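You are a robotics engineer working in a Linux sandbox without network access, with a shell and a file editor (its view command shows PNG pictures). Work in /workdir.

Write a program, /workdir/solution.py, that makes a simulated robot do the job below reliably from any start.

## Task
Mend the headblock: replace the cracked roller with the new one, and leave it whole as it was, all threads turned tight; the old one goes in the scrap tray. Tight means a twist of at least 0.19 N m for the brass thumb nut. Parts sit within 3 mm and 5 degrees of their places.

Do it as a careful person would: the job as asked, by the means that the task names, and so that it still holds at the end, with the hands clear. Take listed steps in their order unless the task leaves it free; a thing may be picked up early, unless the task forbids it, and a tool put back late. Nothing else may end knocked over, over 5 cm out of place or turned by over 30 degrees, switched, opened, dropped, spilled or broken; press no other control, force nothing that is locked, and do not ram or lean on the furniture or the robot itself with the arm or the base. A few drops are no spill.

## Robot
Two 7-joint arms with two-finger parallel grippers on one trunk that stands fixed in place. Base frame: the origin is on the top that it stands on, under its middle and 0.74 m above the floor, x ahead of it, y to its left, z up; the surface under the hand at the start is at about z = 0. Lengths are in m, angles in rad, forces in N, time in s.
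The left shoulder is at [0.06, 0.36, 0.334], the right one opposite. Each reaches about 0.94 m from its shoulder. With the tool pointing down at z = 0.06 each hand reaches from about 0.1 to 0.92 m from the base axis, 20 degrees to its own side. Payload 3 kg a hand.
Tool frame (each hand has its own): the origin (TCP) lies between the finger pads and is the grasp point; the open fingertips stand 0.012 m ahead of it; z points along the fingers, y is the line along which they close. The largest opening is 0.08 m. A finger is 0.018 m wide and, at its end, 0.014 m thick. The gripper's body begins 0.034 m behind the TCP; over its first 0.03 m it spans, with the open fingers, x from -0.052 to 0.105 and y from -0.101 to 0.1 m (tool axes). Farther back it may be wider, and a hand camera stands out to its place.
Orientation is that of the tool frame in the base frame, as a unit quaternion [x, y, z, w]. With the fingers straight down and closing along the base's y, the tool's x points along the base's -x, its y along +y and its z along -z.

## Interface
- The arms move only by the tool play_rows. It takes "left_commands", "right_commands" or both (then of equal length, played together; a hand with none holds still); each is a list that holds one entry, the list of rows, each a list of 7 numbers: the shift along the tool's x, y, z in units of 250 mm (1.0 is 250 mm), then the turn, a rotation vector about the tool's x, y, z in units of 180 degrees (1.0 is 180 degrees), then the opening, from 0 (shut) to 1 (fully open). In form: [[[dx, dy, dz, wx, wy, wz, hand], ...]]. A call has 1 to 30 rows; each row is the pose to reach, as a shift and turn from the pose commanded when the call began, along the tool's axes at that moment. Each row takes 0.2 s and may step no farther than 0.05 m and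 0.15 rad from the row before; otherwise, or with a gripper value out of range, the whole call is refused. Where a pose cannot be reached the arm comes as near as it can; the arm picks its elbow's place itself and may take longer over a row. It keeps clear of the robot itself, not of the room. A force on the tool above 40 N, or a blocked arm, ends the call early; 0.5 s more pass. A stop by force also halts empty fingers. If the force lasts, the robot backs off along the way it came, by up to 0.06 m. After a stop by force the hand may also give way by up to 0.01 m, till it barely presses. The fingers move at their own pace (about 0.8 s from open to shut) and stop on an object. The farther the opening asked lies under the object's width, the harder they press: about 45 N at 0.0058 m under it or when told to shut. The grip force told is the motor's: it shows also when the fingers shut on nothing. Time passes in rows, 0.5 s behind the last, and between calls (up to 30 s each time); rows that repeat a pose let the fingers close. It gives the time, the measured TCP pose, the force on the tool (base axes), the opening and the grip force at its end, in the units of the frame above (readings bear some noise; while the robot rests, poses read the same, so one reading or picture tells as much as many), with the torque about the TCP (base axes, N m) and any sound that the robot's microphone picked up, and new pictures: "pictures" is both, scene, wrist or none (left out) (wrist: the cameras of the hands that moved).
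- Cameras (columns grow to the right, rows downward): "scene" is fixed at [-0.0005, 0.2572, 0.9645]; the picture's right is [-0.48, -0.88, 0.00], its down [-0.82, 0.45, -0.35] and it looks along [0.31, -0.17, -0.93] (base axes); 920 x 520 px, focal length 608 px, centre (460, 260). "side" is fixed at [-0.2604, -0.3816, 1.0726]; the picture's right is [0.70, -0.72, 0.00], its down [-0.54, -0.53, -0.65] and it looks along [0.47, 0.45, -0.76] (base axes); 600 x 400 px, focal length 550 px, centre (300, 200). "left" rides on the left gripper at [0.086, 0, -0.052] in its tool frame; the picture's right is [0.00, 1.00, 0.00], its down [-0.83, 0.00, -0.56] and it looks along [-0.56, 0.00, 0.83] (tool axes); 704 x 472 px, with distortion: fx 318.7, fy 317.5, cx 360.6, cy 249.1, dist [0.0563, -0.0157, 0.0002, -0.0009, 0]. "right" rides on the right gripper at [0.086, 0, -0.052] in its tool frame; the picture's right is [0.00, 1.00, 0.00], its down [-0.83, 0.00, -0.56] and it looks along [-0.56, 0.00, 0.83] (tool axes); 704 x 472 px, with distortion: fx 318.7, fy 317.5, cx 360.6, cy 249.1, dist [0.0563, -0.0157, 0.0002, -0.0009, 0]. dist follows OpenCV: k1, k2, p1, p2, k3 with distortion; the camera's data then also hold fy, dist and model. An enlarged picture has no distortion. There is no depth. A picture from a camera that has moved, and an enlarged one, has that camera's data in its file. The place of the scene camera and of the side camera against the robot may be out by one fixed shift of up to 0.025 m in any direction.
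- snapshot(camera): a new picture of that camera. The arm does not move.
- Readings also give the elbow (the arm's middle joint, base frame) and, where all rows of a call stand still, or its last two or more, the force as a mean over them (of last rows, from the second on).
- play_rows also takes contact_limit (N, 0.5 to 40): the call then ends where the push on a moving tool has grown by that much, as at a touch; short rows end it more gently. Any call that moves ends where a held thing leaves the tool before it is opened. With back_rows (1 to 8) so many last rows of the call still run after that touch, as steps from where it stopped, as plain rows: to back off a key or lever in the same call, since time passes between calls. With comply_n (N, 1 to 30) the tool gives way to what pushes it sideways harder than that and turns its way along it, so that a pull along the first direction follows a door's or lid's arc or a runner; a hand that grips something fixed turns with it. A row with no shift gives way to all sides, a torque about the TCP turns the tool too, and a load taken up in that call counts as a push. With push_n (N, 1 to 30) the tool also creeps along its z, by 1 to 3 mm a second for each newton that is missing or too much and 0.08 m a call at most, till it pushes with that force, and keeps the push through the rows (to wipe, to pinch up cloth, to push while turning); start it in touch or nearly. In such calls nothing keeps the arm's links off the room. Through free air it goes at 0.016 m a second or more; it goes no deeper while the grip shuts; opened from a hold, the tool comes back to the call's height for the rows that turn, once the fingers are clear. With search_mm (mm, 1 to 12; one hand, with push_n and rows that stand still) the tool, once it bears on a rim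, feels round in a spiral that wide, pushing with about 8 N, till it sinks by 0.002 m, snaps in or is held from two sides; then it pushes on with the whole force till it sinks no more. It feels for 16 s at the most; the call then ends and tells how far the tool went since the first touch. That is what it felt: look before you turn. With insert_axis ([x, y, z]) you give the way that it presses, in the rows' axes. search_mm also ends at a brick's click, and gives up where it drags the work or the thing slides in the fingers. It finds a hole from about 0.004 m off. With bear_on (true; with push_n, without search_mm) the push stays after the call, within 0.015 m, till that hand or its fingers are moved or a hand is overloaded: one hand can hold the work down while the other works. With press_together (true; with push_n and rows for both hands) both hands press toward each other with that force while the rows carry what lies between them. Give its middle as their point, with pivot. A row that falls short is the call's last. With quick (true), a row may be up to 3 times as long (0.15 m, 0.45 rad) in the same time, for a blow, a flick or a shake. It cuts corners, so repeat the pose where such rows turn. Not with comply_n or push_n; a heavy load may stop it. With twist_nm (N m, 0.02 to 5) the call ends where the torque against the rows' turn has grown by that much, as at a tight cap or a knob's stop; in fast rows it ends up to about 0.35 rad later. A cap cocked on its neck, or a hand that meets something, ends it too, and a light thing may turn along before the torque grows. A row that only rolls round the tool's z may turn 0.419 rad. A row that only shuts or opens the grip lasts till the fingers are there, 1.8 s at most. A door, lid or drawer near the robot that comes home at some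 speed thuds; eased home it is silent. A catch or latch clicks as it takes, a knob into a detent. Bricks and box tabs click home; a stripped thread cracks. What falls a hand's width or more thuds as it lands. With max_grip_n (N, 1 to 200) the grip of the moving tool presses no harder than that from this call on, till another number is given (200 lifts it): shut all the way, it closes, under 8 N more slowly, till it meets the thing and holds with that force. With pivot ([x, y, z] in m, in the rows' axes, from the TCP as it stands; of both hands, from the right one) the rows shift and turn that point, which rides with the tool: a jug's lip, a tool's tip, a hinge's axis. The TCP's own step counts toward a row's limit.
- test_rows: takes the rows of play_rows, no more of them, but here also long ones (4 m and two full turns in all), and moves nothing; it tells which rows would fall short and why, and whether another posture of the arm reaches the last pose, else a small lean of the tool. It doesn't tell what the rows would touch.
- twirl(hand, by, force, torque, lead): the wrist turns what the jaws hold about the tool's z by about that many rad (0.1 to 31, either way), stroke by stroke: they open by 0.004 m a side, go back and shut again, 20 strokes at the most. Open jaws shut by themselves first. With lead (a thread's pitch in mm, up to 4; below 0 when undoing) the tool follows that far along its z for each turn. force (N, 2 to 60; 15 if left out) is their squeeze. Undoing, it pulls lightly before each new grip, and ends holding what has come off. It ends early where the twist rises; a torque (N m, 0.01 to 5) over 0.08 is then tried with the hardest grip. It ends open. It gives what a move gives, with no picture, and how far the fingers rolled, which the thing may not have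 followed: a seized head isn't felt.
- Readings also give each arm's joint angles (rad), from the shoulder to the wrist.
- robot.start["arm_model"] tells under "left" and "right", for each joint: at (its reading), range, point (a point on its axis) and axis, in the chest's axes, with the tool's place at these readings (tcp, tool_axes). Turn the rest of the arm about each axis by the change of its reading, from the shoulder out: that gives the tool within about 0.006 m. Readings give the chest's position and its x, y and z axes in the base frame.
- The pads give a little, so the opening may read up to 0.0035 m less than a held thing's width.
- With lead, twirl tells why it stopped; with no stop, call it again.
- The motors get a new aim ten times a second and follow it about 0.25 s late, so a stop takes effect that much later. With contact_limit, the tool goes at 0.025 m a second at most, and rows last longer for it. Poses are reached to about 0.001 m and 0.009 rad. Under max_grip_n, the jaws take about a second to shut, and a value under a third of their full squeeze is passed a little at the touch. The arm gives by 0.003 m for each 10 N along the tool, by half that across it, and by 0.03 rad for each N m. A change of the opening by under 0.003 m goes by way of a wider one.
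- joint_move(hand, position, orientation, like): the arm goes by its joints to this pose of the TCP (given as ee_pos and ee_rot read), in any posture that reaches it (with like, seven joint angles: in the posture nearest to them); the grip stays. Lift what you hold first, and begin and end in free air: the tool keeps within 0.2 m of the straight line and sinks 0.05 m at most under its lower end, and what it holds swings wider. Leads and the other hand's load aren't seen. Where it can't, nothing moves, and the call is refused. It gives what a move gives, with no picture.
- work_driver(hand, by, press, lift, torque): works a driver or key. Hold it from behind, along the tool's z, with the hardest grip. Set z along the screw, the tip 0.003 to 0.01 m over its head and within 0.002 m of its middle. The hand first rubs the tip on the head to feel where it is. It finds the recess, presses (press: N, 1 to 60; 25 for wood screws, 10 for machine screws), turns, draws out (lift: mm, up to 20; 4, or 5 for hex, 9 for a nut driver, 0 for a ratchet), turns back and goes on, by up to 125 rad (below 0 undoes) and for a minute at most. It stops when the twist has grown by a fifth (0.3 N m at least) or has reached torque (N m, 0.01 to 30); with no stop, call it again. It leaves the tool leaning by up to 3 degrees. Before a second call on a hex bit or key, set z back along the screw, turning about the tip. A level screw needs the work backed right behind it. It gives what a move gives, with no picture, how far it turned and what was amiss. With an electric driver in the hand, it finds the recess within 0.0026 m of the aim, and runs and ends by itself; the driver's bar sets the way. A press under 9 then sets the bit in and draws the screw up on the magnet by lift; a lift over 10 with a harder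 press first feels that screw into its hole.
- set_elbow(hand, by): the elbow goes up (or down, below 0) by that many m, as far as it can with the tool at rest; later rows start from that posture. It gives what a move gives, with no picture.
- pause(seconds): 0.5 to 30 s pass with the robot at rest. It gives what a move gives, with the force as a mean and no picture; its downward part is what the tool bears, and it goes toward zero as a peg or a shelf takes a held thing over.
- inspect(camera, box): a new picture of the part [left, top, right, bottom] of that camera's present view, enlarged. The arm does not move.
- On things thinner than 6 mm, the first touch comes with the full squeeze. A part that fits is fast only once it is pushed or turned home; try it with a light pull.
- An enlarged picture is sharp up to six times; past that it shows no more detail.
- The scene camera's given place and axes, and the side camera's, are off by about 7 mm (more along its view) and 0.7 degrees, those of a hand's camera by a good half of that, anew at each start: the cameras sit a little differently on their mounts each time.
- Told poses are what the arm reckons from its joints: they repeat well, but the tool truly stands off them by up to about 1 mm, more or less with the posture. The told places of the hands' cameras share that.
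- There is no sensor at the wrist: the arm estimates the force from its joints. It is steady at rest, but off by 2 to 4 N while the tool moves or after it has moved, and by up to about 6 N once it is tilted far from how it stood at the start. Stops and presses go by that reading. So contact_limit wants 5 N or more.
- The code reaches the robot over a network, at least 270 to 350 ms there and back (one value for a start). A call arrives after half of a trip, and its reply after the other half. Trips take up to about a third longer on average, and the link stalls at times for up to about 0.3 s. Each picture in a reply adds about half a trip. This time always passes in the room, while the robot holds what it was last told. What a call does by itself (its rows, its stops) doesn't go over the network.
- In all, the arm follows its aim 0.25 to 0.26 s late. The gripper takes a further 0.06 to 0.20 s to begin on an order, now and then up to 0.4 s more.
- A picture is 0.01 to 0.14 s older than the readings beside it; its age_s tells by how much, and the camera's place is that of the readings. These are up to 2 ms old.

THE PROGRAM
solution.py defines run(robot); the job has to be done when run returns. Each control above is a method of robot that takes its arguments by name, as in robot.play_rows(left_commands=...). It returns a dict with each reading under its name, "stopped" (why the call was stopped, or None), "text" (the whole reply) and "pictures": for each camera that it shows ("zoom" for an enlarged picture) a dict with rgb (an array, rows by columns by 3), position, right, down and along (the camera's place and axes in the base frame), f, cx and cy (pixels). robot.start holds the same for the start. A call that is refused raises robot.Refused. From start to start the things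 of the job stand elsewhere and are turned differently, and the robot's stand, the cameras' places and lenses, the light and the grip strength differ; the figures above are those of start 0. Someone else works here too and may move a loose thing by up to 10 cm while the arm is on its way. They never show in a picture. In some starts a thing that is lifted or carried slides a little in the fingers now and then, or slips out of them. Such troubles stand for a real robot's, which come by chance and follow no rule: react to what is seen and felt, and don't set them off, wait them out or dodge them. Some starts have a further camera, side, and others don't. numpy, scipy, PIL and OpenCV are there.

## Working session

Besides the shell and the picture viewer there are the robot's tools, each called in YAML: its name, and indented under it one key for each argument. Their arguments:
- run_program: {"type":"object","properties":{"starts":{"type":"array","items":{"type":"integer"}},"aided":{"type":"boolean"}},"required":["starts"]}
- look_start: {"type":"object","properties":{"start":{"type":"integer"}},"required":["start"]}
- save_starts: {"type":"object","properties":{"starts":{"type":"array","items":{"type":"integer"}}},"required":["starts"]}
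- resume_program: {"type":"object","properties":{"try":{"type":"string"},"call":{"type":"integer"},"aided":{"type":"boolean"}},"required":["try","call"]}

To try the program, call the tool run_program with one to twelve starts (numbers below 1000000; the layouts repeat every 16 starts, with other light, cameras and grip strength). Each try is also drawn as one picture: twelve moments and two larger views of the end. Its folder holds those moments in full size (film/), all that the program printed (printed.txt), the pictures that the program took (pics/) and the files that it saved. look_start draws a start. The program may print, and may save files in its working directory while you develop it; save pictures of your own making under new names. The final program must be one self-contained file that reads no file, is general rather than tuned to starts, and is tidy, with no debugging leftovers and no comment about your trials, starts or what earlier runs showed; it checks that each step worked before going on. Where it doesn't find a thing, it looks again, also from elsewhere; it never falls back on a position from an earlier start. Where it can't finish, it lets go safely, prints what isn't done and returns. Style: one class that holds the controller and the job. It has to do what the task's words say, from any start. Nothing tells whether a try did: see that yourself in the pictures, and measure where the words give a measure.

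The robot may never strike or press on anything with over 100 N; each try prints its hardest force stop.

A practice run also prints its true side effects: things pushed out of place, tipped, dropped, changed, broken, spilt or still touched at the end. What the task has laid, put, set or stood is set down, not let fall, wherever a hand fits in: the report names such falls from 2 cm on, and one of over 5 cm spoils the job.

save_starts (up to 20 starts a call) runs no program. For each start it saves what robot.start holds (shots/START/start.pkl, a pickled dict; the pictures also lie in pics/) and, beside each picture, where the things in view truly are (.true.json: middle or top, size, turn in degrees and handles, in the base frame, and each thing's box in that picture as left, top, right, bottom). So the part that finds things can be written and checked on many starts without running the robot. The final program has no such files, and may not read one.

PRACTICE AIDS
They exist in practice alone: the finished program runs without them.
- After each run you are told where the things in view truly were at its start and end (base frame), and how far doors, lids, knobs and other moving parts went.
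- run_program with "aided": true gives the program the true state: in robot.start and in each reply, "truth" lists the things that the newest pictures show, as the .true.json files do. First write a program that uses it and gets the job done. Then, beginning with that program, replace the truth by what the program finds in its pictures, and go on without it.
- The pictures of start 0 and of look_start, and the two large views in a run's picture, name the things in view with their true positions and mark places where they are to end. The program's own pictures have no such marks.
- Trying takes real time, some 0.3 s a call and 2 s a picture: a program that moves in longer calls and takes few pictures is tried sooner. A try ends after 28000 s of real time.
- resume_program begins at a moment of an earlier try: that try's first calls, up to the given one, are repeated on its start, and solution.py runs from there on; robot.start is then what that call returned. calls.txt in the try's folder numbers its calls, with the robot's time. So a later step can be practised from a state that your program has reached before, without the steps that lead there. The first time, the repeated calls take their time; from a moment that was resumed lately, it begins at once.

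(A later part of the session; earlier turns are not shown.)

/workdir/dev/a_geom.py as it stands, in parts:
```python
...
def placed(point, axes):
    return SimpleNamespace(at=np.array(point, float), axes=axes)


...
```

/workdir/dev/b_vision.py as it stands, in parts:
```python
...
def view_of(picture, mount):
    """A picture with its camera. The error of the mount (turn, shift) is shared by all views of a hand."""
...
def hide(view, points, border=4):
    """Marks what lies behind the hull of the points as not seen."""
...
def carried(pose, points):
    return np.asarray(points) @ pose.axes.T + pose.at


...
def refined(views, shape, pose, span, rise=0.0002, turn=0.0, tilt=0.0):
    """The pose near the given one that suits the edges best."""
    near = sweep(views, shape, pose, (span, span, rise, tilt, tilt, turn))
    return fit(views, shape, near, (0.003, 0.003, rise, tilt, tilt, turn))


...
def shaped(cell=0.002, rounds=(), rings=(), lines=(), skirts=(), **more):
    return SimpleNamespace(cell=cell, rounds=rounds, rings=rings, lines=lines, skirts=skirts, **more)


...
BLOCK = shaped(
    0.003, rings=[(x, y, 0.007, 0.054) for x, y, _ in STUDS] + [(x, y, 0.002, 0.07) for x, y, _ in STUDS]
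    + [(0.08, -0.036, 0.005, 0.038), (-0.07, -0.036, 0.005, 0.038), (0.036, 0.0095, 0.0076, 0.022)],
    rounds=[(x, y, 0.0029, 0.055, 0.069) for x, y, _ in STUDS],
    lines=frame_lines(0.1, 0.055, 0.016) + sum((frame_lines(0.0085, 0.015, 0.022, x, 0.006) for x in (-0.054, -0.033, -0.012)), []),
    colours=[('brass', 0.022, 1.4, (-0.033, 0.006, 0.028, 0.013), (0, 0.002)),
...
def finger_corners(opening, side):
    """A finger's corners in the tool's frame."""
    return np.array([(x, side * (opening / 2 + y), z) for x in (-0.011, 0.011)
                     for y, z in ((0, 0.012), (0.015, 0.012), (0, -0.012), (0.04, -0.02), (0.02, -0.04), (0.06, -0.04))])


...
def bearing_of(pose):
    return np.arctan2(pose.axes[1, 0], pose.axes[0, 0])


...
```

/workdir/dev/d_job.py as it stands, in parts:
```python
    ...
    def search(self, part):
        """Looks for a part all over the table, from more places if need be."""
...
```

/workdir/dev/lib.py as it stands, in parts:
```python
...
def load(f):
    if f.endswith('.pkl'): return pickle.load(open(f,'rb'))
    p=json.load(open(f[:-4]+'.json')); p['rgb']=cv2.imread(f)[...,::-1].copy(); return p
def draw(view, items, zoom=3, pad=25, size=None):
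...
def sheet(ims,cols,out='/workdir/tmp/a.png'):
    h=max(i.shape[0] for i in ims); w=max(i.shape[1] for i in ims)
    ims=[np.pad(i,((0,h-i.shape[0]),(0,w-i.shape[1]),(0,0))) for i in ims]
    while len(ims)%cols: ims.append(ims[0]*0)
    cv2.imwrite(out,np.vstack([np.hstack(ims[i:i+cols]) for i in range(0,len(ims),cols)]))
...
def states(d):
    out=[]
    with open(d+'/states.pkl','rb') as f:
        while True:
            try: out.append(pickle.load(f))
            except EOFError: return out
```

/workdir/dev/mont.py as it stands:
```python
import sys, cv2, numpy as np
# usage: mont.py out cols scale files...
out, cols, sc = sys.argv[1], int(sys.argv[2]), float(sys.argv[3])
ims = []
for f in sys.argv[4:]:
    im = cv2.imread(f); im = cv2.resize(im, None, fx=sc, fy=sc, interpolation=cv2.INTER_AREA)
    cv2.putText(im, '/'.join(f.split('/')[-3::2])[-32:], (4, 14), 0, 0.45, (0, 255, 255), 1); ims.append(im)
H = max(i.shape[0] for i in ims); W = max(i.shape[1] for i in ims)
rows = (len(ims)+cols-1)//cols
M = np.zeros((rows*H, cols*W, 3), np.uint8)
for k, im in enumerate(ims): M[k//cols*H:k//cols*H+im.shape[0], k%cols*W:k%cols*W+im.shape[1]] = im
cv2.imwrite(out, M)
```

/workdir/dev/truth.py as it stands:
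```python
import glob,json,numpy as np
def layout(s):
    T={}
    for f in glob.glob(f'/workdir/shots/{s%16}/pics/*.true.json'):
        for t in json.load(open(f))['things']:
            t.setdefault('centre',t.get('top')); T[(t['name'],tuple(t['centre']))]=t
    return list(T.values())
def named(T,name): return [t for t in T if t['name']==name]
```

```bash
cd /workdir; cat > dev/lg <<'EOF'
#!/bin/bash
# lg run t0 t1 [exclude regex]
awk -v a=$2 -v b=$3 '$1>=a && $1<=b' /workdir/runs/$1/log.txt | grep -v -E " (${4:-look|sight|regrip}) " | sed 's/stopped in row/row/; s/(right hand): the force on the tool changed by as much as was asked; the commanded pose now lies on the row.s line, as far along as the tool got/contact/; s/; the commanded pose is now the measured one//; s/(right hand)//; s/  */ /g' | cut -c1-190
EOF
chmod +x dev/lg; dev/lg 016_start1 0 2000 "look|sight|regrip|turn True|stop|plan" | head -n 90
```

```text
3.9 STEP find the headblock
38.7 mount [-0.4087 0.2599 -0.0805] [ 1.0989 -2.614 2.4597] [0.8908 0.8027 0.8283 0.8358 0.8921 0.9123] [0.3088 0.0933 0. ]
38.7 STEP take off the first nut
45.9 block q 0.80 [ 0.3085 0.0936 -0.0001] [-0.2161 0.2782 -0.061 ] turn -0.10 true off [ 0.5 0.6 -35.1]
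47.9 fetch nut q 0.82 [0.3498 0.1594 0.066 ] [-0.3945 -0.1313 0.9892] true off [-0.2 0.4 1. ]
51.5 lower gap -0.2 off [-0.3 0.1] [-0.2 2. 1.5]
53.0 width 0.0255 39.0 [-0.6 1.9 1.5]
114.6 grip nut q 0.91 [ 0.5618 0.6452 0.1256 0.0119 -0.3066 0.0001] w 0.0244 true off [1.2 0.2 1.3]
114.6 proud 7.2649268407847245
116.3 pull 0.0 [ 2.8 -2.5 2.2]
126.1 grip nut q 0.91 [ 0.3512 -0.0137 -0.2921 -0.0051 0.2411 -0. ] w 0.0244 true off [ 1.8 -0.1 1.8]
126.1 proud 7.757432710723141
127.8 pull 0.0 [ 0.3 -0.8 3. ]
137.2 grip nut q 0.91 [ 0.0507 0.0005 -0.8328 -0.0068 0.2869 0. ] w 0.0244 true off [1.5 0.9 2.1]
137.2 proud 8.088140256495082
138.8 pull 0.5000000000000004 [ 0.7 -0.2 2.1]
148.1 grip nut q 0.93 [ 0.1416 0.1177 0.7202 -0.0101 -0.2801 -0. ] w 0.0244 true off [1.6 1.1 1.9]
148.1 proud 7.872103003359429
149.8 pull 0.0 [ 1.5 -1.7 2.9]
159.6 grip nut q 0.93 [-0.1411 0.0135 0.0487 -0.0039 0.014 -0. ] w 0.0244 true off [0.9 0.4 1.9]
159.6 proud 7.92377698067423
161.3 pull 0.09999999999998899 [-1.7 0.3 3. ]
170.5 grip nut q 0.93 [-0.0077 0.1285 -0.7441 -0.005 0.0173 -0. ] w 0.0244 true off [1.8 0.2 2. ]
170.5 proud 7.968005798624126
172.1 pull 0.5000000000000004 [ 0.7 -1. -0.4]
181.4 grip nut q 0.90 [ 0.2675 0.0174 0.6164 -0.0079 0.2048 0. ] w 0.0244 true off [1.8 0.9 1.7]
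181.4 proud 7.746719806793354
183.0 pull 0.0 [ 0.5 -2.3 1.8]
193.1 grip nut q 0.92 [-0.0646 -0.112 -0.5914 -0.005 -0.4598 -0. ] w 0.0244 true off [0.9 1.5 2.1]
193.1 proud 8.140411991632082
194.8 pull 0.3999999999999976 [ 0.6 -1.8 2.8]
204.4 grip nut q 0.92 [ 0.0648 -0.2047 0.3182 -0.0034 0.1674 -0. ] w 0.0244 true off [1.1 1.2 2.1]
204.4 proud 8.125264647575792
206.0 pull 0.5000000000000004 [ 0. -3.4 3.3]
215.8 grip nut q 0.91 [-0.2099 0.1502 -0.3371 -0.0036 0.3372 0. ] w 0.0244 true off [0.9 0.3 2.2]
215.8 proud 8.157223357415644
217.5 pull 0.6999999999999923 [ 0.3 -1.2 1.4]
227.5 grip nut q 0.92 [ 0.1003 0.0213 -0.0229 -0.0005 -0.3315 -0. ] w 0.0244 true off [1.7 1. 1.8]
227.5 proud 7.785238994140658
229.2 pull 0.3999999999999976 [ 0.6 -2. 1.3]
238.8 grip nut q 0.93 [ 0.1105 0.0667 0.2416 -0.0065 0.2519 0. ] w 0.0244 true off [1.9 0.1 2. ]
238.8 proud 8.040626193208958
240.4 pull 0.5000000000000004 [ 2. -2. 1.1]
250.7 grip nut q 0.93 [-0.0137 -0.0221 -0.1076 -0.0021 -0.0862 0. ] w 0.0244 true off [0.9 0.4 2.1]
250.7 proud 8.148705534267942
252.3 pull 0.5000000000000004 [-0.3 -1.5 2.8]
262.6 grip nut q 0.92 [-0.0264 -0.1636 0.3185 -0.0123 0.1502 0. ] w 0.0244 true off [1. 0.2 2.1]
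262.6 proud 8.125892405962842
264.2 pull 0.0 [-0.3 -1.5 2. ]
273.6 grip nut q 0.91 [-0.1074 -0.0068 -0.0279 0.0001 -0.0151 -0. ] w 0.0244 true off [1. 0.6 2.2]
273.6 proud 8.157698202196
275.3 pull 0.0 [ 0.4 -1.6 2.2]
285.3 grip nut q 0.90 [ 0.0334 0.1474 -0.2945 0.0019 -0.1975 0. ] w 0.0244 true off [1.9 0.4 2.2]
285.3 proud 8.152487711868107
287.0 pull 0.7000000000000062 [-1.5 0.4 2. ]
293.1 TROUBLE the nut does not come off
295.9 STEP take off the first nut
298.3 block q 0.81 [ 0.309 0.0936 -0.0002] [ 0.421 -0.0158 -0.1943] turn -0.09 true off [ 1. 0.6 -35.2]
300.5 fetch nut q 0.87 [0.3503 0.1592 0.0721] [-0.4327 -0.2953 1.2979] true off [0.3 0.2 1.1]
304.0 lower gap -0.3 off [-0.3 0.2] [-1.4 0. 3.6]
305.3 width 0.0244 39.4 [-1.4 -0.3 3.1]
308.6 grip nut q 0.90 [ 0.3604 0.6386 0.5198 0.0092 0.0232 -0. ] w 0.0244 true off [ 1. -0.1 1.7]
308.6 proud 7.676399936271158
310.2 pull 0.899999999999998 [-1.3 1.2 2.6]
319.6 grip nut q 0.93 [ 0.1863 0.1405 -1.0659 -0.0008 -0.0253 -0. ] w 0.0244 true off [1.4 0.8 1.9]
319.6 proud 7.943550448686235
321.3 pull 0.6000000000000033 [-1.5 0.1 2.8]
330.5 grip nut q 0.90 [ 0.1213 -0.2084 -0.4788 -0.0086 0.1329 0. ] w 0.0244 true off [1.3 0.2 2. ]
330.5 proud 8.020117895312637
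332.1 pull 0.5000000000000004 [-0.1 -1. 2.9]
341.3 grip nut q 0.93 [ 0.1768 0.0167 -0.0079 0.0007 -0.2921 0. ] w 0.0244 true off [1.2 0.2 1.9]
341.3 proud 7.92939796364614
343.0 pull 0.5000000000000004 [-0.3 -1. 1.2]
352.2 grip nut q 0.93 [ 0.0317 0.3416 0.0777 0.0055 0.2295 -0. ] w 0.0244 true off [1.1 0.4 2.1]
352.2 proud 8.05515731042189
353.8 pull 0.5999999999999894 [-2.1 0.4 1.5]
363.0 grip nut q 0.92 [-0.2823 -0.2909 -0.1765 -0.0118 0.2709 0.0001] w 0.0244 true off [1.1 1.4 2. ]
363.0 proud 8.026737667419
364.7 pull 0.6000000000000033 [0.2 1.8 2.1]
374.1 grip nut q 0.92 [ 0.6031 0.0115 0.6246 -0.0019 -0.5797 -0. ] w 0.0244 true off [ 2.1 -0.1 1.8]
374.1 proud 7.807785224858255
375.7 pull 0.3999999999999976 [ 0.5 -1.6 1.7]
385.4 grip nut q 0.93 [-0.0821 0.107 -0.724 0.0064 0.2993 0. ] w 0.0244 true off [1. 0.4 2.2]
385.4 proud 8.231029363820767
387.0 pull 0.3999999999999976 [ 0.8 -2.4 1.7]
396.6 grip nut q 0.91 [ 0.2383 -0.0299 0.0467 -0.0001 -0.2038 -0. ] w 0.0244 true off [2.1 0.2 2. ]
396.6 proud 7.987916838987058
398.2 pull 0.5000000000000004 [-0.5 -1. 1.3]
407.9 grip nut q 0.93 [ 0.1765 -0.004 0.5308 -0.0039 0.1272 -0. ] w 0.0244 true off [1.2 0.2 1.9]
407.9 proud 7.944951101294007
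```

```bash
cd /workdir; grep -E "TROUBLE|STEP|above|40 N|blocked" runs/016_start5/log.txt | cut -c1-250 | head -n 50; echo; grep -E "TROUBLE|STEP" runs/016_start2/log.txt | cut -c1-200 | head -n 14
```

```text
3.7 STEP find the headblock
37.6 STEP take off the first nut
143.2 STEP take off the second nut
248.4 STEP take off the cover
273.2 STEP look into the headblock
278.3 STEP put the cracked roller in the scrap tray
312.1 STEP put the new roller on
345.9 STEP put the cover on
377.7 STEP do up the first nut
396.3 TROUBLE the seat of the nut does not show
401.7 stop stopped in row 5 (right hand): the force on the tool passed its limit at 40 N (the readings are from after the stop); the commanded pose is now the measured one [0.2184 0.1178 0.072 ] [0.2002 0.1299 0.054 ] [ 0.7 -0.8  3. ]
406.2 stop stopped in row 1 (right hand): the force on the tool passed its limit at 40 N (the readings are from after the stop); the commanded pose is now the measured one [0.2404 0.1704 0.0705] [0.2401 0.1698 0.054 ] [ 0.  -1.   3.8]
408.2 stop stopped in row 4 (right hand): the force on the tool passed its limit at 40 N (the readings are from after the stop); the commanded pose is now the measured one [0.2251 0.1897 0.0722] [0.2002 0.2099 0.054 ] [ 0.9 -2.3  2.9]
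413.9 stop stopped in row 6 (right hand): the force on the tool passed its limit at 40 N (the readings are from after the stop); the commanded pose is now the measured one [0.2014 0.1607 0.0704] [0.2001 0.2102 0.054 ] [0.5 0.2 1.9]
418.9 STEP do up the first nut
472.2 stop stopped in row 14 (right hand): the force on the tool passed its limit at 40 N (the readings are from after the stop); the commanded pose is now the measured one [0.1841 0.1266 0.0702] [0.1529 0.1159 0.0578] [ 1.8 -0.4  2.4]
475.2 stop stopped in row 9 (right hand): the force on the tool passed its limit at 40 N (the readings are from after the stop); the commanded pose is now the measured one [0.1758 0.1401 0.0694] [0.1603 0.1705 0.0544] [-0.3 -1.8  2.5]
475.2 TROUBLE the arm finds no way there
479.4 stop stopped in row 3 (right hand): the force on the tool passed its limit at 40 N (the readings are from after the stop); the commanded pose is now the measured one [0.1919 0.1846 0.0705] [0.2003 0.2095 0.0544] [ 0.5 -1.3  2.5]
481.4 stop stopped in row 4 (right hand): the force on the tool passed its limit at 40 N (the readings are from after the stop); the commanded pose is now the measured one [0.1981 0.2015 0.0703] [0.2005 0.2097 0.0544] [-0.2 -1.5  1.9]
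484.1 stop stopped in row 7 (right hand): the force on the tool passed its limit at 40 N (the readings are from after the stop); the commanded pose is now the measured one [0.193  0.2161 0.0703] [0.2    0.2094 0.0544] [-0.8 -0.7  1.9]
487.9 stop stopped in row 1 (right hand): the force on the tool passed its limit at 40 N (the readings are from after the stop); the commanded pose is now the measured one [0.1604 0.1716 0.0357] [0.1604 0.1704 0.0291] [ 0.1 -1.1  1. ]
501.2 stop stopped in row 1 (right hand): the force on the tool passed its limit at 40 N (the readings are from after the stop); the commanded pose is now the measured one [0.1763 0.0295 0.0447] [0.1793 0.0306 0.0291] [-0.6 -2.8  3.2]
504.4 stop stopped in row 1 (right hand): the force on the tool passed its limit at 40 N (the readings are from after the stop); the commanded pose is now the measured one [0.1763 0.0302 0.0375] [0.1797 0.0308 0.0291] [-0.2 -0.8  3.4]
518.3 stop stopped in row 1 (right hand): the force on the tool passed its limit at 40 N (the readings are from after the stop); the commanded pose is now the measured one [0.2378 0.1719 0.0484] [0.2414 0.1699 0.0296] [-1.9 -2.4  4.1]
538.6 STEP do up the first nut
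552.3 TROUBLE the seat of the nut does not show
565.4 STEP do up the first nut
578.9 TROUBLE the seat of the nut does not show
592.5 STEP do up the first nut
606.2 TROUBLE the seat of the nut does not show
620.0 STEP do up the first nut
633.6 TROUBLE the seat of the nut does not show
651.0 STEP do up the first nut
664.9 TROUBLE the seat of the nut does not show
670.1 stop stopped in row 5 (right hand): the force on the tool passed its limit at 40 N (the readings are from after the stop); the commanded pose is now the measured one [0.2492 0.1535 0.069 ] [0.2402 0.1697 0.0546] [-0.4 -1.5  2.8]
680.3 STEP do up the first nut
694.0 TROUBLE the seat of the nut does not show

4.2 STEP find the headblock
38.9 STEP take off the first nut
149.3 STEP take off the second nut
251.1 STEP take off the cover
281.6 STEP look into the headblock
285.9 STEP put the cracked roller in the scrap tray
317.7 STEP put the new roller on
376.0 STEP put the cover on
418.0 TROUBLE the seat of the cover does not show
448.2 STEP put the cover on
463.3 TROUBLE the seat of the cover does not show
478.4 STEP put the cover on
495.4 TROUBLE the seat of the cover does not show
510.6 STEP put the cover on
```

```bash
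cd /workdir; dev/lg 016_start5 345 402 "regrip|turn True" | cut -c1-260; echo; dev/lg 016_start2 317 449 "regrip|turn True"
```

```text
345.9 look 35 [0.2018 0.0877 0.1646]
345.9 seated new roller q 0.90 [ 0.6106 -0.1884 0.475 ] tilt 0.2 true off [-1.1 -0.2 0.5]
345.9 STEP put the cover on
345.9 plan 0 margin 0.087 room 0.024 [ 0.4796 -0.2296 0.0143] yaw 120
350.3 look 36 [ 0.4796 -0.2293 0.1338]
350.3 sight ['COVER'] | [ 0.4811 -0.232 0.007 ] c0.88 q0.86 t0 | [ 0.4918 -0.0805 0.0077] c0.43 q0.30 t0 | [ 0.5521 -0.0908 0.0076] c0.38 q0.01 t0
352.4 look 37 [ 0.4808 -0.2308 0.0547]
352.4 fetch cover q 0.95 [ 0.4798 -0.2305 0.0051] [-0.4072 0.3254 -0.4117] true off [-1.2 0.5 -0.9]
355.8 lower gap 0.4 off [-0.5 -0.1] [-0.2 0.1 0.7]
357.5 width 0.0497 38.9 [-0.3 -0.5 0.7]
359.5 plan 0 margin 0.149 room 0.044 [0.3137 0.1225 0.12 ] yaw 89
364.8 look 38 [0.3125 0.1229 0.1191]
364.8 grip cover q 0.81 [ 0.8916 0.3305 2.0614 0.0149 -0.4639 -0.0947] w 0.0497 true off [-0.9 0.1 0.3]
364.8 sight ['BLOCK'] | [0.2143 0.1231 0. ] c1.27 q0.55 t0 | [ 0.2267 0.1891 -0. ] c0.82 q0.29 t0 | [ 0.1938 0.1316 -0.0001] c1.07 q0.22 t0
364.8 block q 0.55 [0.2143 0.1231 0. ] [ 0.5287 -0.7971 0.0347] turn 0.44 true off [ -1.7 -0.9 -35. ]
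364.8 plan 0 margin 0.080 room -0.019 [0.2146 0.124 0.0633] yaw 90
367.8 look 39 [0.2155 0.1236 0.1134]
367.8 grip cover q 0.59 [-0.1616 0.4338 0.8108 -0.0163 -0.4227 -0.2425] w 0.0497 true off [-1.3 -0.2 -1.2]
367.8 sight ['BLOCK'] | [0.2142 0.1231 0. ] c1.25 q0.54 t0 | [0.2144 0.1222 0.0001] c0.48 q0.08 t0
367.8 block q 0.54 [0.2142 0.1231 0. ] [-0.0202 0.0113 0.007 ] turn 0.00 true off [ -1.8 -0.9 -35. ]
373.4 stop row 11 contact [0.2156 0.1242 0.0633] [0.215 0.1239 0.0601] [ 0.5 -0.7 2.2]
373.4 lower gap -0.8 off [0.6 0.3] [ 0.5 -0.7 2.2]
375.9 look 40 [0.2153 0.1236 0.1039]
377.7 look 41 [0.2153 0.1241 0.183 ]
377.7 seated cover q 0.97 [ 0.1195 0.6368 -0.4017] tilt 0.5 true off [-1.6 -0.3 -0.9]
377.7 STEP do up the first nut
377.7 plan 1 margin 0.041 room 0.017 [ 0.3604 -0.1502 0.0147] yaw 22
381.4 look 42 [ 0.3605 -0.1506 0.1349]
381.4 sight ['NUT'] | [ 0.3599 -0.1504 0.0088] c1.00 q0.92 t0 | [ 0.3187 -0.0117 0.0088] c1.00 q0.90 t0
383.4 look 43 [ 0.3597 -0.1495 0.0548]
383.4 fetch nut q 0.94 [ 0.3605 -0.1501 0.0071] [-0.0913 0.0312 0.1148] true off [-1.5 -0.1 0.1]
387.0 lower gap 0.1 off [-0.2 -0.1] [ 0. -0.9 1.6]
388.7 width 0.0244 38.1 [-0.2 -1. 1.5]
390.7 plan 1 margin 0.032 room -0.006 [0.2135 0.045 0.0784] yaw 22
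393.8 look 44 [0.2132 0.0446 0.1287]
393.8 grip nut q 0.92 [ 0.0005 0.1947 -0.2788 -0.0057 0.2339 0. ] w 0.0244 true off [-0.6 -0.1 0.4]
393.8 sight [] | [ 0.2143 0.1236 -0.0001] c0.95 q0.77 t0 | [0.3474 0.1241 0.0001] c0.22 q0.90 t0 | [ 0.3367 -0.0094 -0.0001] c0.40 q0.09 t0
393.8 block q 0.90 [0.3474 0.1241 0.0001] [133.1912 1.071 0.0778] turn -26.41 true off [131.4 0.1 -34.9]
393.8 plan 1 margin 0.117 room -0.006 [0.3121 0.0542 0.0781] yaw 23
396.3 look 45 [0.3133 0.0546 0.1278]
396.3 grip nut q 0.82 [ 0.4688 -0.1036 -0.3224 -0.0048 -0.3644 -0. ] w 0.0244 true off [-0.9 -0.4 0.8]
396.3 sight [] | [ 0.3615 0.257 -0.0001] c0.61 q0.29 t0 | [0.34 0.1669 0. ] c0.49 q0.29 t0 | [0.3641 0.0129 0.0001] c0.62 q0.17 t0
396.3 block q 0.29 [0.34 0.1669 0. ] [-7.4519 42.7163 0.0108] turn 35.18 true off [124. 42.9 -35. ]
396.3 TROUBLE the seat of the nut does not show
399.1 plan 12 margin 0.068 room 0.026 [0.2002 0.1299 0.018 ] yaw 0
401.7 stop row 5 : the force on the tool passed its limit at 40 N (the readings are from after the stop) [0.2184 0.1178 0.072 ] [0.2002 0.1299 0.054 ] [ 0.7 -0.8 3. ]
401.7 plan 11 margin 0.050 room 0.023 [0.2401 0.1698 0.018 ] yaw -30

317.7 look 27 [ 0.2889 -0.104 0.1797]
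317.7 sight ['SCRAP_TRAY'] | [ 0.2884 -0.1033 0. ] c0.91 q0.51 t0 | [ 0.2954 -0.1018 0.0001] c0.82 q0.45 t0 | [ 0.2875 -0.0987 0. ] c0.71 q0.16 t0
317.7 sight ['OLD_ROLLER'] | [ 0.2907 -0.1037 0.0121] c1.20 q0.94 t0
317.7 STEP put the new roller on
317.7 plan 15 margin 0.035 room 0.016 [0.2547 0.2078 0.0204] yaw -22
321.4 look 28 [0.2542 0.2085 0.14 ]
321.4 sight ['NEW_ROLLER'] | [0.255 0.1351 0.0118] c1.20 q0.98 t0 | [0.3763 0.1308 0.0121] c0.53 q0.26 t0 | [0.357 0.2183 0.0119] c0.55 q0.20 t0
321.4 plan 15 margin 0.035 room 0.019 [0.2558 0.1339 0.0202] yaw -22
323.8 look 29 [0.2559 0.1333 0.14 ]
323.8 sight ['NEW_ROLLER'] | [0.2548 0.1345 0.0117] c1.20 q0.98 t0 | [0.3596 0.1959 0.0121] c0.52 q0.16 t0 | [0.36 0.1748 0.0118] c0.51 q0.15 t0
325.7 look 30 [0.2553 0.1341 0.061 ]
325.7 fetch new roller q 0.93 [0.2556 0.1342 0.0099] [ 0.0905 -0.018 -0.0692] true off [-0.4 -0.8 -0.1]
329.3 lower gap 0.5 off [0.1 0.3] [-0.6 -0.3 1.9]
331.0 width 0.0308 33.6 [-0.6 0. 1.4]
333.1 plan 2 margin 0.096 room 0.001 [0.3549 0.1293 0.0448] yaw -17
335.0 look 31 [0.3553 0.1288 0.0948]
335.0 grip new roller q 0.98 [-0.2395 -0.4796 -0.1315 -0.0044 0.0932 0. ] w 0.0308 true off [ 0.2 -0.7 0.1]
335.0 sight ['BLOCK'] | [0.3658 0.1658 0. ] c1.00 q0.54 t0 | [0.3812 0.2329 0.0001] c0.79 q0.19 t0 | [ 0.3733 0.1902 -0.0001] c0.50 q0.24 t0
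335.0 block q 0.54 [0.3658 0.1658 0. ] [ 0.5944 -0.0076 0.0435] turn 0.14 true off [ -0.2 -0.2 -35. ]
339.3 stop row 6 contact [0.3556 0.1302 0.0687] [0.3555 0.1298 0.0407] [-2.1 -2.6 0.5]
339.3 lower gap 24.0 off [0.1 0.4] [-2.1 -2.6 0.5]
339.3 look 32 [0.3556 0.1302 0.0687]
339.3 grip new roller q 0.92 [ 0.3106 -0.1387 -0.2108 0.0284 0.2283 -0.0002] w 0.0308 true off [ 0.3 -0.3 0.3]
344.4 stop row 6 contact [0.3556 0.1306 0.0692] [0.3558 0.1299 0.0404] [-1.5 -2.2 1.3]
344.4 lower gap 24.8 off [-0.2 0.7] [-1.5 -2.2 1.3]
344.4 look 33 [0.3556 0.1306 0.0692]
344.4 grip new roller q 0.93 [-0.3129 -0.1866 0.0676 0.0211 0.0018 -0.0001] w 0.0308 true off [-0.5 -1.2 -0.3]
349.3 stop row 6 contact [0.3569 0.1309 0.0696] [0.3565 0.1301 0.0405] [-0.7 -1.4 2.4]
349.3 lower gap 25.1 off [0.4 0.8] [-0.7 -1.4 2.4]
349.3 look 34 [0.3569 0.1309 0.0696]
349.3 grip new roller q 0.94 [ 0.0535 0.0032 0.0334 0.0287 0.1878 -0.0003] w 0.0308 true off [-0.2 -0.9 0.1]
354.5 stop row 6 contact [0.3564 0.1315 0.0697] [0.3561 0.131 0.0405] [-0.3 -0.8 1.8]
354.5 lower gap 25.2 off [0.3 0.5] [-0.3 -0.8 1.8]
354.5 look 35 [0.3564 0.1315 0.0697]
354.5 grip new roller q 0.95 [ 0.2697 -0.0383 0.1594 0.0315 0.1407 -0.0004] w 0.0308 true off [ 0.1 -1.3 -0. ]
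359.5 stop row 6 contact [0.3557 0.1316 0.0695] [0.3553 0.1309 0.0407] [-0.5 -1. 2.1]
359.5 lower gap 24.8 off [0.4 0.7] [-0.5 -1. 2.1]
359.5 look 36 [0.3557 0.1316 0.0695]
359.5 grip new roller q 0.93 [-0.0372 -0.1533 -0.2293 0.027 0.0194 -0.0003] w 0.0308 true off [-0.6 -1.3 0. ]
364.6 stop row 6 contact [0.3551 0.1305 0.0688] [0.3548 0.1302 0.0405] [-1.5 -2.2 -0.4]
364.6 lower gap 24.3 off [0.3 0.3] [-1.5 -2.2 -0.4]
364.6 look 37 [0.3551 0.1305 0.0688]
364.6 grip new roller q 0.92 [-0.1547 0.1144 0.1281 0.026 -0.0057 -0.0003] w 0.0308 true off [-0.1 -1.4 0.2]
371.6 stop row 14 contact [0.3554 0.1297 0.0447] [0.3551 0.1293 0.0406] [-1.6 0.9 0.3]
371.6 lower gap 0.1 off [0.3 0.4] [-1.6 0.9 0.3]
374.1 look 38 [0.3549 0.1287 0.0843]
376.0 look 39 [0.3549 0.1293 0.1635]
376.0 seated new roller q 0.89 [-0.5594 -0.1939 0.247 ] tilt 0.1 true off [-0.1 -0.9 0.2]
376.0 STEP put the cover on
376.0 plan 1 margin 0.088 room 0.027 [ 0.4809 -0.2299 0.0141] yaw 0
380.0 look 40 [ 0.4806 -0.2307 0.1348]
380.0 sight ['COVER'] | [ 0.4856 -0.2305 0.0075] c0.72 q0.39 t0 | [ 0.4845 -0.2298 0.0075] c0.73 q0.38 t0 | [ 0.5674 -0.0919 0.0074] c0.39 q0.07 t0
385.2 look 41 [0.2797 0.051 0.3596]
389.6 look 42 [ 0.2999 -0.1503 0.42 ]
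393.0 look 43 [0.3005 0.1212 0.3995]
393.0 sight ['LEAFLET'] | [0.5487 0.1073 0.0001] c1.26 q0.68 t0 | [ 0.5543 -0.0046 0.0002] c0.74 q0.43 t0 | [0.6308 0.3238 0.0002] c0.66 q0.35 t0
393.0 sight ['SCRAP_TRAY'] | [ 0.2863 -0.1024 -0.0001] c0.91 q0.59 t0 | [ 0.2863 -0.1024 -0.0002] c0.91 q0.59 t0 | [ 0.2863 -0.1023 0. ] c0.91 q0.56 t0
393.0 sight ['SPARES_TRAY'] | [ 0.2947 0.3743 -0.0001] c1.00 q0.78 t0 | [0.3734 0.5417 0.0002] c0.44 q0.19 t0 | [ 0.3619 0.5416 -0.0001] c0.44 q0.18 t0
393.0 sight ['BLOCK'] | [ 0.3642 0.1664 -0. ] c0.81 q0.56 t0 | [ 0.1754 0.1288 -0. ] c1.04 q0.05 t0 | [0.1864 0.1217 0. ] c1.03 q0.04 t0
393.0 block q 0.56 [ 0.3643 0.1664 -0.0002] [-1.521 0.6117 -0.1665] turn -0.09 true off [ -1.7 0.4 -35.2]
393.0 sight ['COVER'] | [ 0.4798 -0.2292 0.0074] c0.99 q0.76 t0 | [ 0.4798 -0.2292 0.0074] c0.99 q0.75 t0 | [ 0.4798 -0.2292 0.0075] c0.99 q0.75 t0
393.0 plan 1 margin 0.087 room 0.021 [ 0.48 -0.2293 0.0138] yaw 0
399.6 look 44 [ 0.4803 -0.2304 0.1338]
399.6 sight ['COVER'] | [ 0.4783 -0.2298 0.0075] c0.73 q0.53 t0 | [ 0.4831 -0.2298 0.0075] c0.74 q0.39 t0 | [ 0.5657 -0.0928 0.0074] c0.39 q0.05 t0
401.8 look 45 [ 0.4814 -0.2293 0.0534]
401.8 fetch cover q 0.95 [ 0.481 -0.2303 0.0051] [ 0.1099 -0.1211 -0.0169] true off [ 0. -0.3 -0.9]
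405.3 lower gap -0.2 off [ 0.3 -0.2] [-1.5 -0.4 2.4]
406.9 width 0.0497 34.5 [-1.3 0.4 0.5]
409.0 plan 0 margin 0.056 room 0.075 [0.2644 0.1619 0.12 ] yaw -87
418.0 look 46 [0.2645 0.1627 0.1196]
418.0 grip cover q 0.06 [ 1.0379 0.0473 12.9756 0.0006 1.8751 0.005 ] w 0.0497 true off [ -0.4 -0.2 -12.9]
418.0 sight ['BLOCK'] | [ 0.5035 0.0438 -0.0002] c0.30 q0.06 t0 | [ 0.5021 0.0626 -0. ] c0.30 q0.03 t0 | [0.4648 0.0325 0.0001] c0.30 q0.01 t0
418.0 block q 0.02 [0.3663 0.164 0.0001] [ 2.0211 -2.4843 0.1327] turn -1.00 true off [ 22.3 -10. -34.9]
418.0 TROUBLE the seat of the cover does not show
421.4 plan 47 margin 0.055 room 0.014 [0.22 0.0299 0.018 ] yaw -120
423.9 look 47 [0.2198 0.0296 0.0551]
423.9 grip cover q 0.00 [ 0.0533 -0.0409 0.4884 0.001 0.3357 -0.0012] w 0.0497 true off [-1.2 -0.3 0.1]
427.5 stop row 4 contact [0.2205 0.0299 0.024 ] [0.22 0.0299 0.01 ] [-1.4 -0.8 -0.9]
427.5 lower gap 10.0 off [ 0.5 -0. ] [-1.4 -0.8 -0.9]
427.5 look 48 [0.2205 0.0299 0.024 ]
427.5 grip cover q 0.82 [-0.4516 0.3596 0.1227 -0.0356 6.1666 -0.3122] w 0.0497 true off [-0.4 -0.6 -0.6]
431.3 stop row 4 contact [0.2208 0.0316 0.024 ] [0.2203 0.0313 0.01 ] [-3.4 -1.6 1.8]
431.3 lower gap 10.0 off [0.5 0.3] [-3.4 -1.6 1.8]
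431.3 look 49 [0.2208 0.0316 0.024 ]
431.3 grip cover q 0.83 [ 0.1615 -0.0265 -0.1445 -0.0105 5.7914 -0.021 ] w 0.0497 true off [-0.5 -0.5 -0.4]
434.9 stop row 4 contact [0.2211 0.0318 0.0238] [0.2207 0.0319 0.0101] [-1.5 0. 0.4]
434.9 lower gap 9.7 off [ 0.4 -0.1] [-1.5 0. 0.4]
434.9 look 50 [0.2211 0.0318 0.0238]
434.9 grip cover q 0.78 [ 0.2443 -0.0004 -0.0505 -0.0788 5.7007 -0.0753] w 0.0497 true off [-0.5 -0.8 -0.4]
436.8 plan 36 margin 0.042 room 0.002 [0.1197 0.0925 0.0186] yaw -90
439.2 look 51 [0.1201 0.0924 0.055 ]
439.2 grip cover q 0.71 [-0.5076 -0.502 0.1235 0.1184 0.0374 0.0889] w 0.0497 true off [-1.1 -1.6 -0. ]
443.7 stop row 7 contact [0.1202 0.0934 0.0145] [0.1202 0.093 0.0106] [ 0.6 -1.1 3.8]
443.7 lower gap -0.1 off [0. 0.4] [ 0.6 -1.1 3.8]
448.2 STEP put the cover on
448.2 plan 1 margin 0.020 room 0.002 [0.12 0.0904 0.015 ] yaw -90
```

View /workdir/runs/016_start5/film.png

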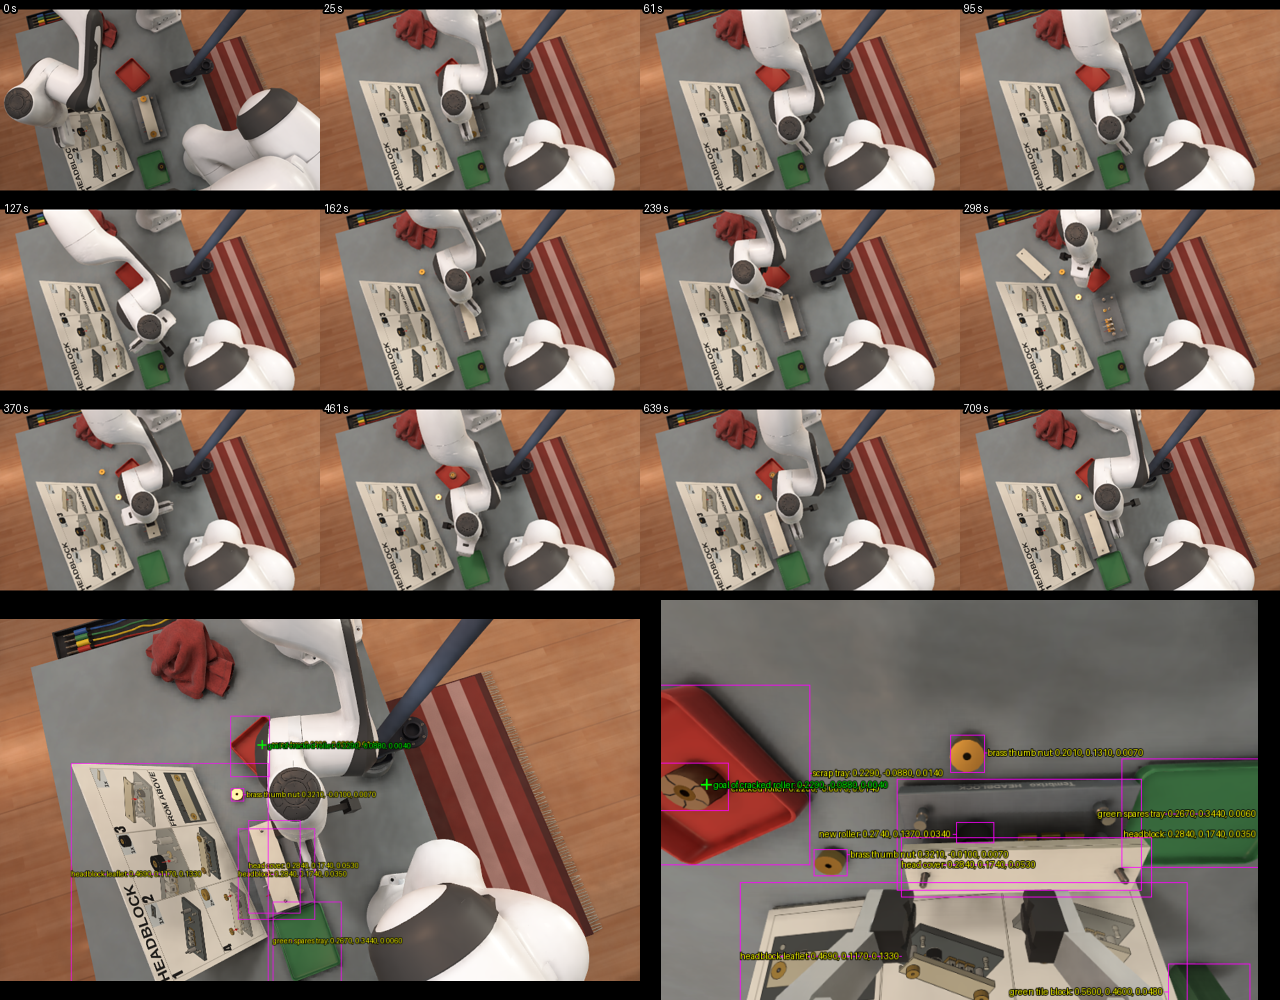

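```bash
cd /workdir; grep -n -B1 -A6 " 409.0 s" runs/016_start2/calls.txt; ls runs/016_start2/pics/*right.png | sed -n 45,49p; python3 dev/mont.py tmp/a.png 2 0.9 $(ls runs/016_start2/pics/*right.png | sed -n '41p;44p;47p;48p')
```

```text
215-215 406.9 s play_rows
216:216 409.0 s play_rows
217-217 409.5 s test_rows
218-218 416.3 s play_rows
219-219 418.0 s play_rows
220-220 418.5 s snapshot
221-221 421.4 s play_rows
222-222 422.0 s test_rows
runs/016_start2/pics/246_right.png
runs/016_start2/pics/248_right.png
runs/016_start2/pics/257_right.png
runs/016_start2/pics/261_right.png
runs/016_start2/pics/264_right.png
```

View /workdir/tmp/a.png

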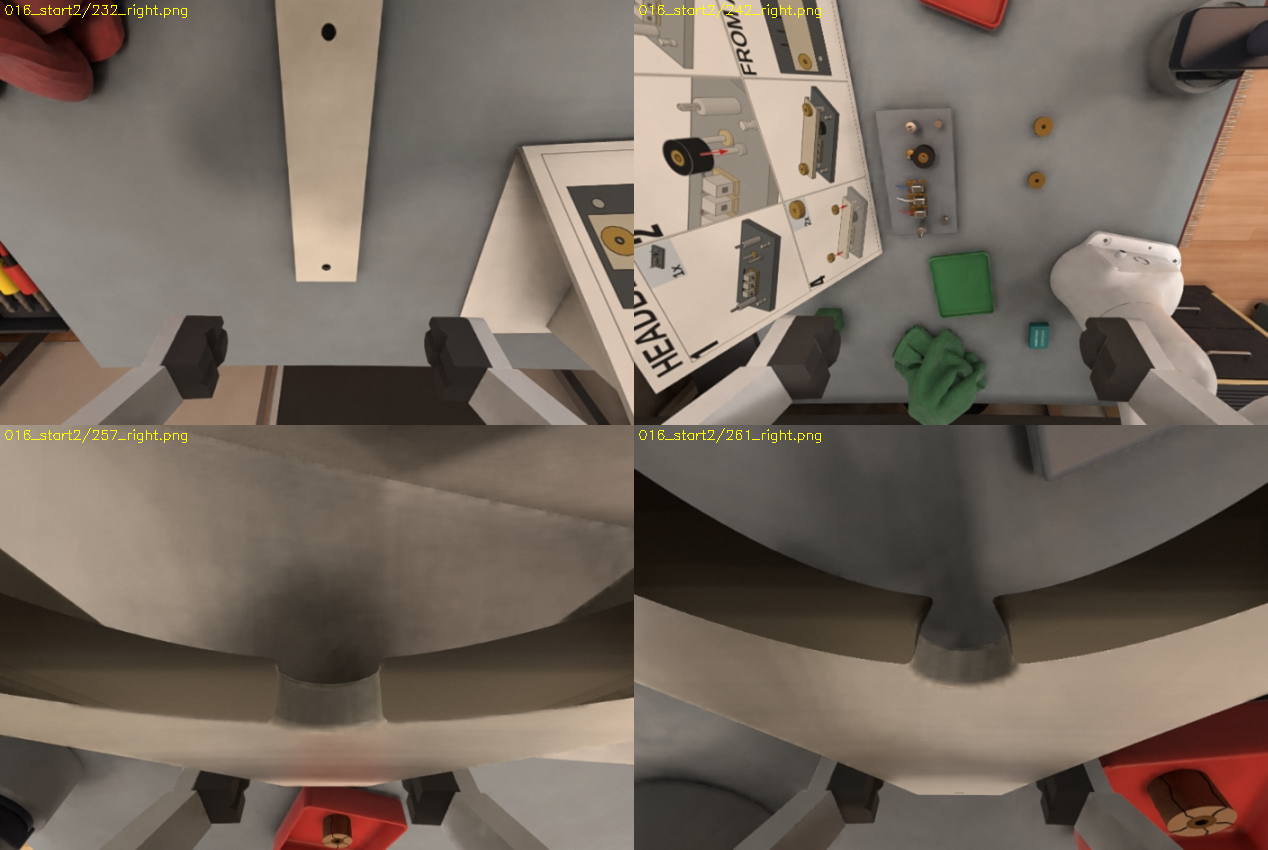

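```bash
cd /workdir; cat > dev/moved.py <<'EOF'
exec(open('/workdir/dev/lib.py').read())
for run in sys.argv[1:]:
    print(run); last={}
    for st in states('/workdir/runs/'+run):
        for t in st['state'].get('truth',[]):
            if 'centre' not in t or not any(k in t['name'] for k in ('leaflet','headblock','tray','tile','shirt','tin')): continue
            v=np.array(t['centre'][:2]+[t.get('yaw',0)]); n=t['name']
            if n in last and (np.abs(v-last[n][0])>[0.0015,0.0015,1.5]).any(): print('  ',n,last[n][1],'->',st['state']['time_s'],last[n][0],v); last[n]=(v,st['state']['time_s'])
            else: last[n]=(last.get(n,(v,))[0],st['state']['time_s'])
EOF
python3 dev/moved.py 016_start0 016_start1 016_start2 016_start5 | head -n 40; python3 - <<'EOF'
exec(open('/workdir/dev/lib.py').read())
for r in (0,1,2,5):
    st=states(f'/workdir/runs/016_start{r}')[12]
    print(st['leaflet'].at, np.degrees(bearing_of(st['leaflet'])), [t for t in st['state']['truth'] if 'leaflet' in t['name']])
EOF
```

```text
016_start0
016_start1
   headblock leaflet 654.0 -> 665.3 [  0.544   0.193 -97.   ] [  0.55    0.191 -95.   ]
016_start2
   headblock 160.9 -> 238.0 [  0.366   0.168 -88.   ] [  0.366   0.166 -88.   ]
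   headblock leaflet 255.8 -> 273.6 [  0.538   0.107 -90.   ] [  0.548   0.104 -87.   ]
   headblock 401.8 -> 418.0 [  0.366   0.166 -88.   ] [  0.344   0.174 -99.   ]
   headblock leaflet 401.8 -> 418.0 [  0.548   0.104 -87.   ] [  0.304   0.364 -97.   ]
   green tile block 393.0 -> 418.0 [ 0.56  0.46 89.  ] [ 0.552  0.472 58.   ]
   headblock leaflet 434.9 -> 439.2 [  0.304   0.364 -97.   ] [  0.307   0.372 -99.   ]
   headblock leaflet 452.3 -> 463.3 [  0.307   0.372 -99.   ] [  0.372   0.377 -95.   ]
   green tile block 463.3 -> 469.8 [ 0.552  0.472 58.   ] [ 0.566  0.475 62.   ]
   headblock leaflet 463.3 -> 469.8 [  0.372   0.377 -95.   ] [  0.404   0.346 -81.   ]
   headblock leaflet 484.6 -> 495.4 [  0.404   0.346 -81.   ] [  0.414   0.355 -80.   ]
   green tile block 484.6 -> 495.4 [ 0.566  0.475 62.   ] [ 0.577  0.48  55.   ]
016_start5
   headblock leaflet 254.3 -> 278.3 [  0.463   0.12  -84.   ] [  0.469   0.117 -82.   ]
   headblock 441.0 -> 485.9 [  0.216   0.125 -92.   ] [  0.221   0.143 -92.   ]
   headblock 495.5 -> 499.4 [  0.221   0.143 -92.   ] [  0.222   0.141 -90.   ]
   headblock 508.6 -> 516.3 [  0.222   0.141 -90.   ] [  0.284   0.174 -88.   ]
   green spares tray 508.6 -> 516.3 [  0.265   0.34  -90.   ] [  0.267   0.344 -88.   ]
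[0.5019 0.1306 0.0001] -87.99438243306298 [{'name': 'headblock leaflet', 'centre': [0.501, 0.133, 0.133], 'size': [0.42, 0.193, 0.265], 'yaw': -88.0, 'tilt': 0, 'foot_top_z': [0.0, 0.265]}]
[ 0.546   0.1914 -0.0001] -96.6104879037345 [{'name': 'headblock leaflet', 'centre': [0.544, 0.193, 0.133], 'size': [0.42, 0.193, 0.265], 'yaw': -97.0, 'tilt': 0, 'foot_top_z': [0.0, 0.265]}]
[0.5384 0.1109 0.    ] -89.70886892378903 [{'name': 'headblock leaflet', 'centre': [0.538, 0.107, 0.133], 'size': [0.42, 0.193, 0.265], 'yaw': -90.0, 'tilt': 0, 'foot_top_z': [0.0, 0.265]}]
[0.4613 0.1245 0.0002] -83.63503559359292 [{'name': 'headblock leaflet', 'centre': [0.463, 0.12, 0.133], 'size': [0.42, 0.193, 0.265], 'yaw': -84.0, 'tilt': 0, 'foot_top_z': [0.0, 0.265]}]
```

```bash
cd /workdir; cat >> dev/lib.py <<'EOF'
def shot(run,n,held=True):
    """view of look number n of a dev run, with its state"""
    d='/workdir/runs/'+run
    S=[s for s in states(d)]; seen={}
    for s in S: seen.setdefault(s['shot'],s)
    st=seen[n]; files=[f for f in sorted(glob.glob(d+'/pics/*_right.png'),key=lambda f:int(f.split('/')[-1].split('_')[0])) if not f.endswith('/000_right.png')]
    v=view_of(load(files[n-min(seen)]),S[-1]['mount']); r=st['state']
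    v.tool=placed(r['right_ee_pos'],Rotation.from_quat(r['right_ee_rot']).as_matrix()); v.st=SimpleNamespace(**st); v.file=files[n-min(seen)]
    for side in (-1,1): hide(v,carried(v.tool,finger_corners(r['right_gripper_width'],side)))
    return v
def looks(run,pattern):
    """numbers of the looks after which a log line matches"""
    import re; out=[]; n=0
    for l in open('/workdir/runs/'+run+'/log.txt'):
        w=l.split()
        if len(w)>2 and w[1]=='look': n=int(w[2])
        if re.search(pattern,l): out.append(n)
    return out
EOF
cat > tmp/t2.py <<'EOF'
exec(open('/workdir/dev/lib.py').read())
SP=shaped(rounds=[(0.036,-0.012,0.0025,0.025,0.048)],rings=[(0.036,-0.012,0.0015,0.0497)])
ims=[]
for r in (0,1,2,5):
    run=f'016_start{r}'; n=looks(run,'grip new roller')[0]; v=shot(run,n)
    b=refined([v],BLOCK,v.st.block,0.003,turn=0.02)
    ims.append(cv2.resize(v.rgb[...,::-1].astype(np.uint8),(400,268)))
    ims.append(draw(v,[(SP,b)],size=400,pad=20))
sheet(ims[::2]+ims[1::2],4)
EOF
python3 tmp/t2.py
```

```text
(no output)
```

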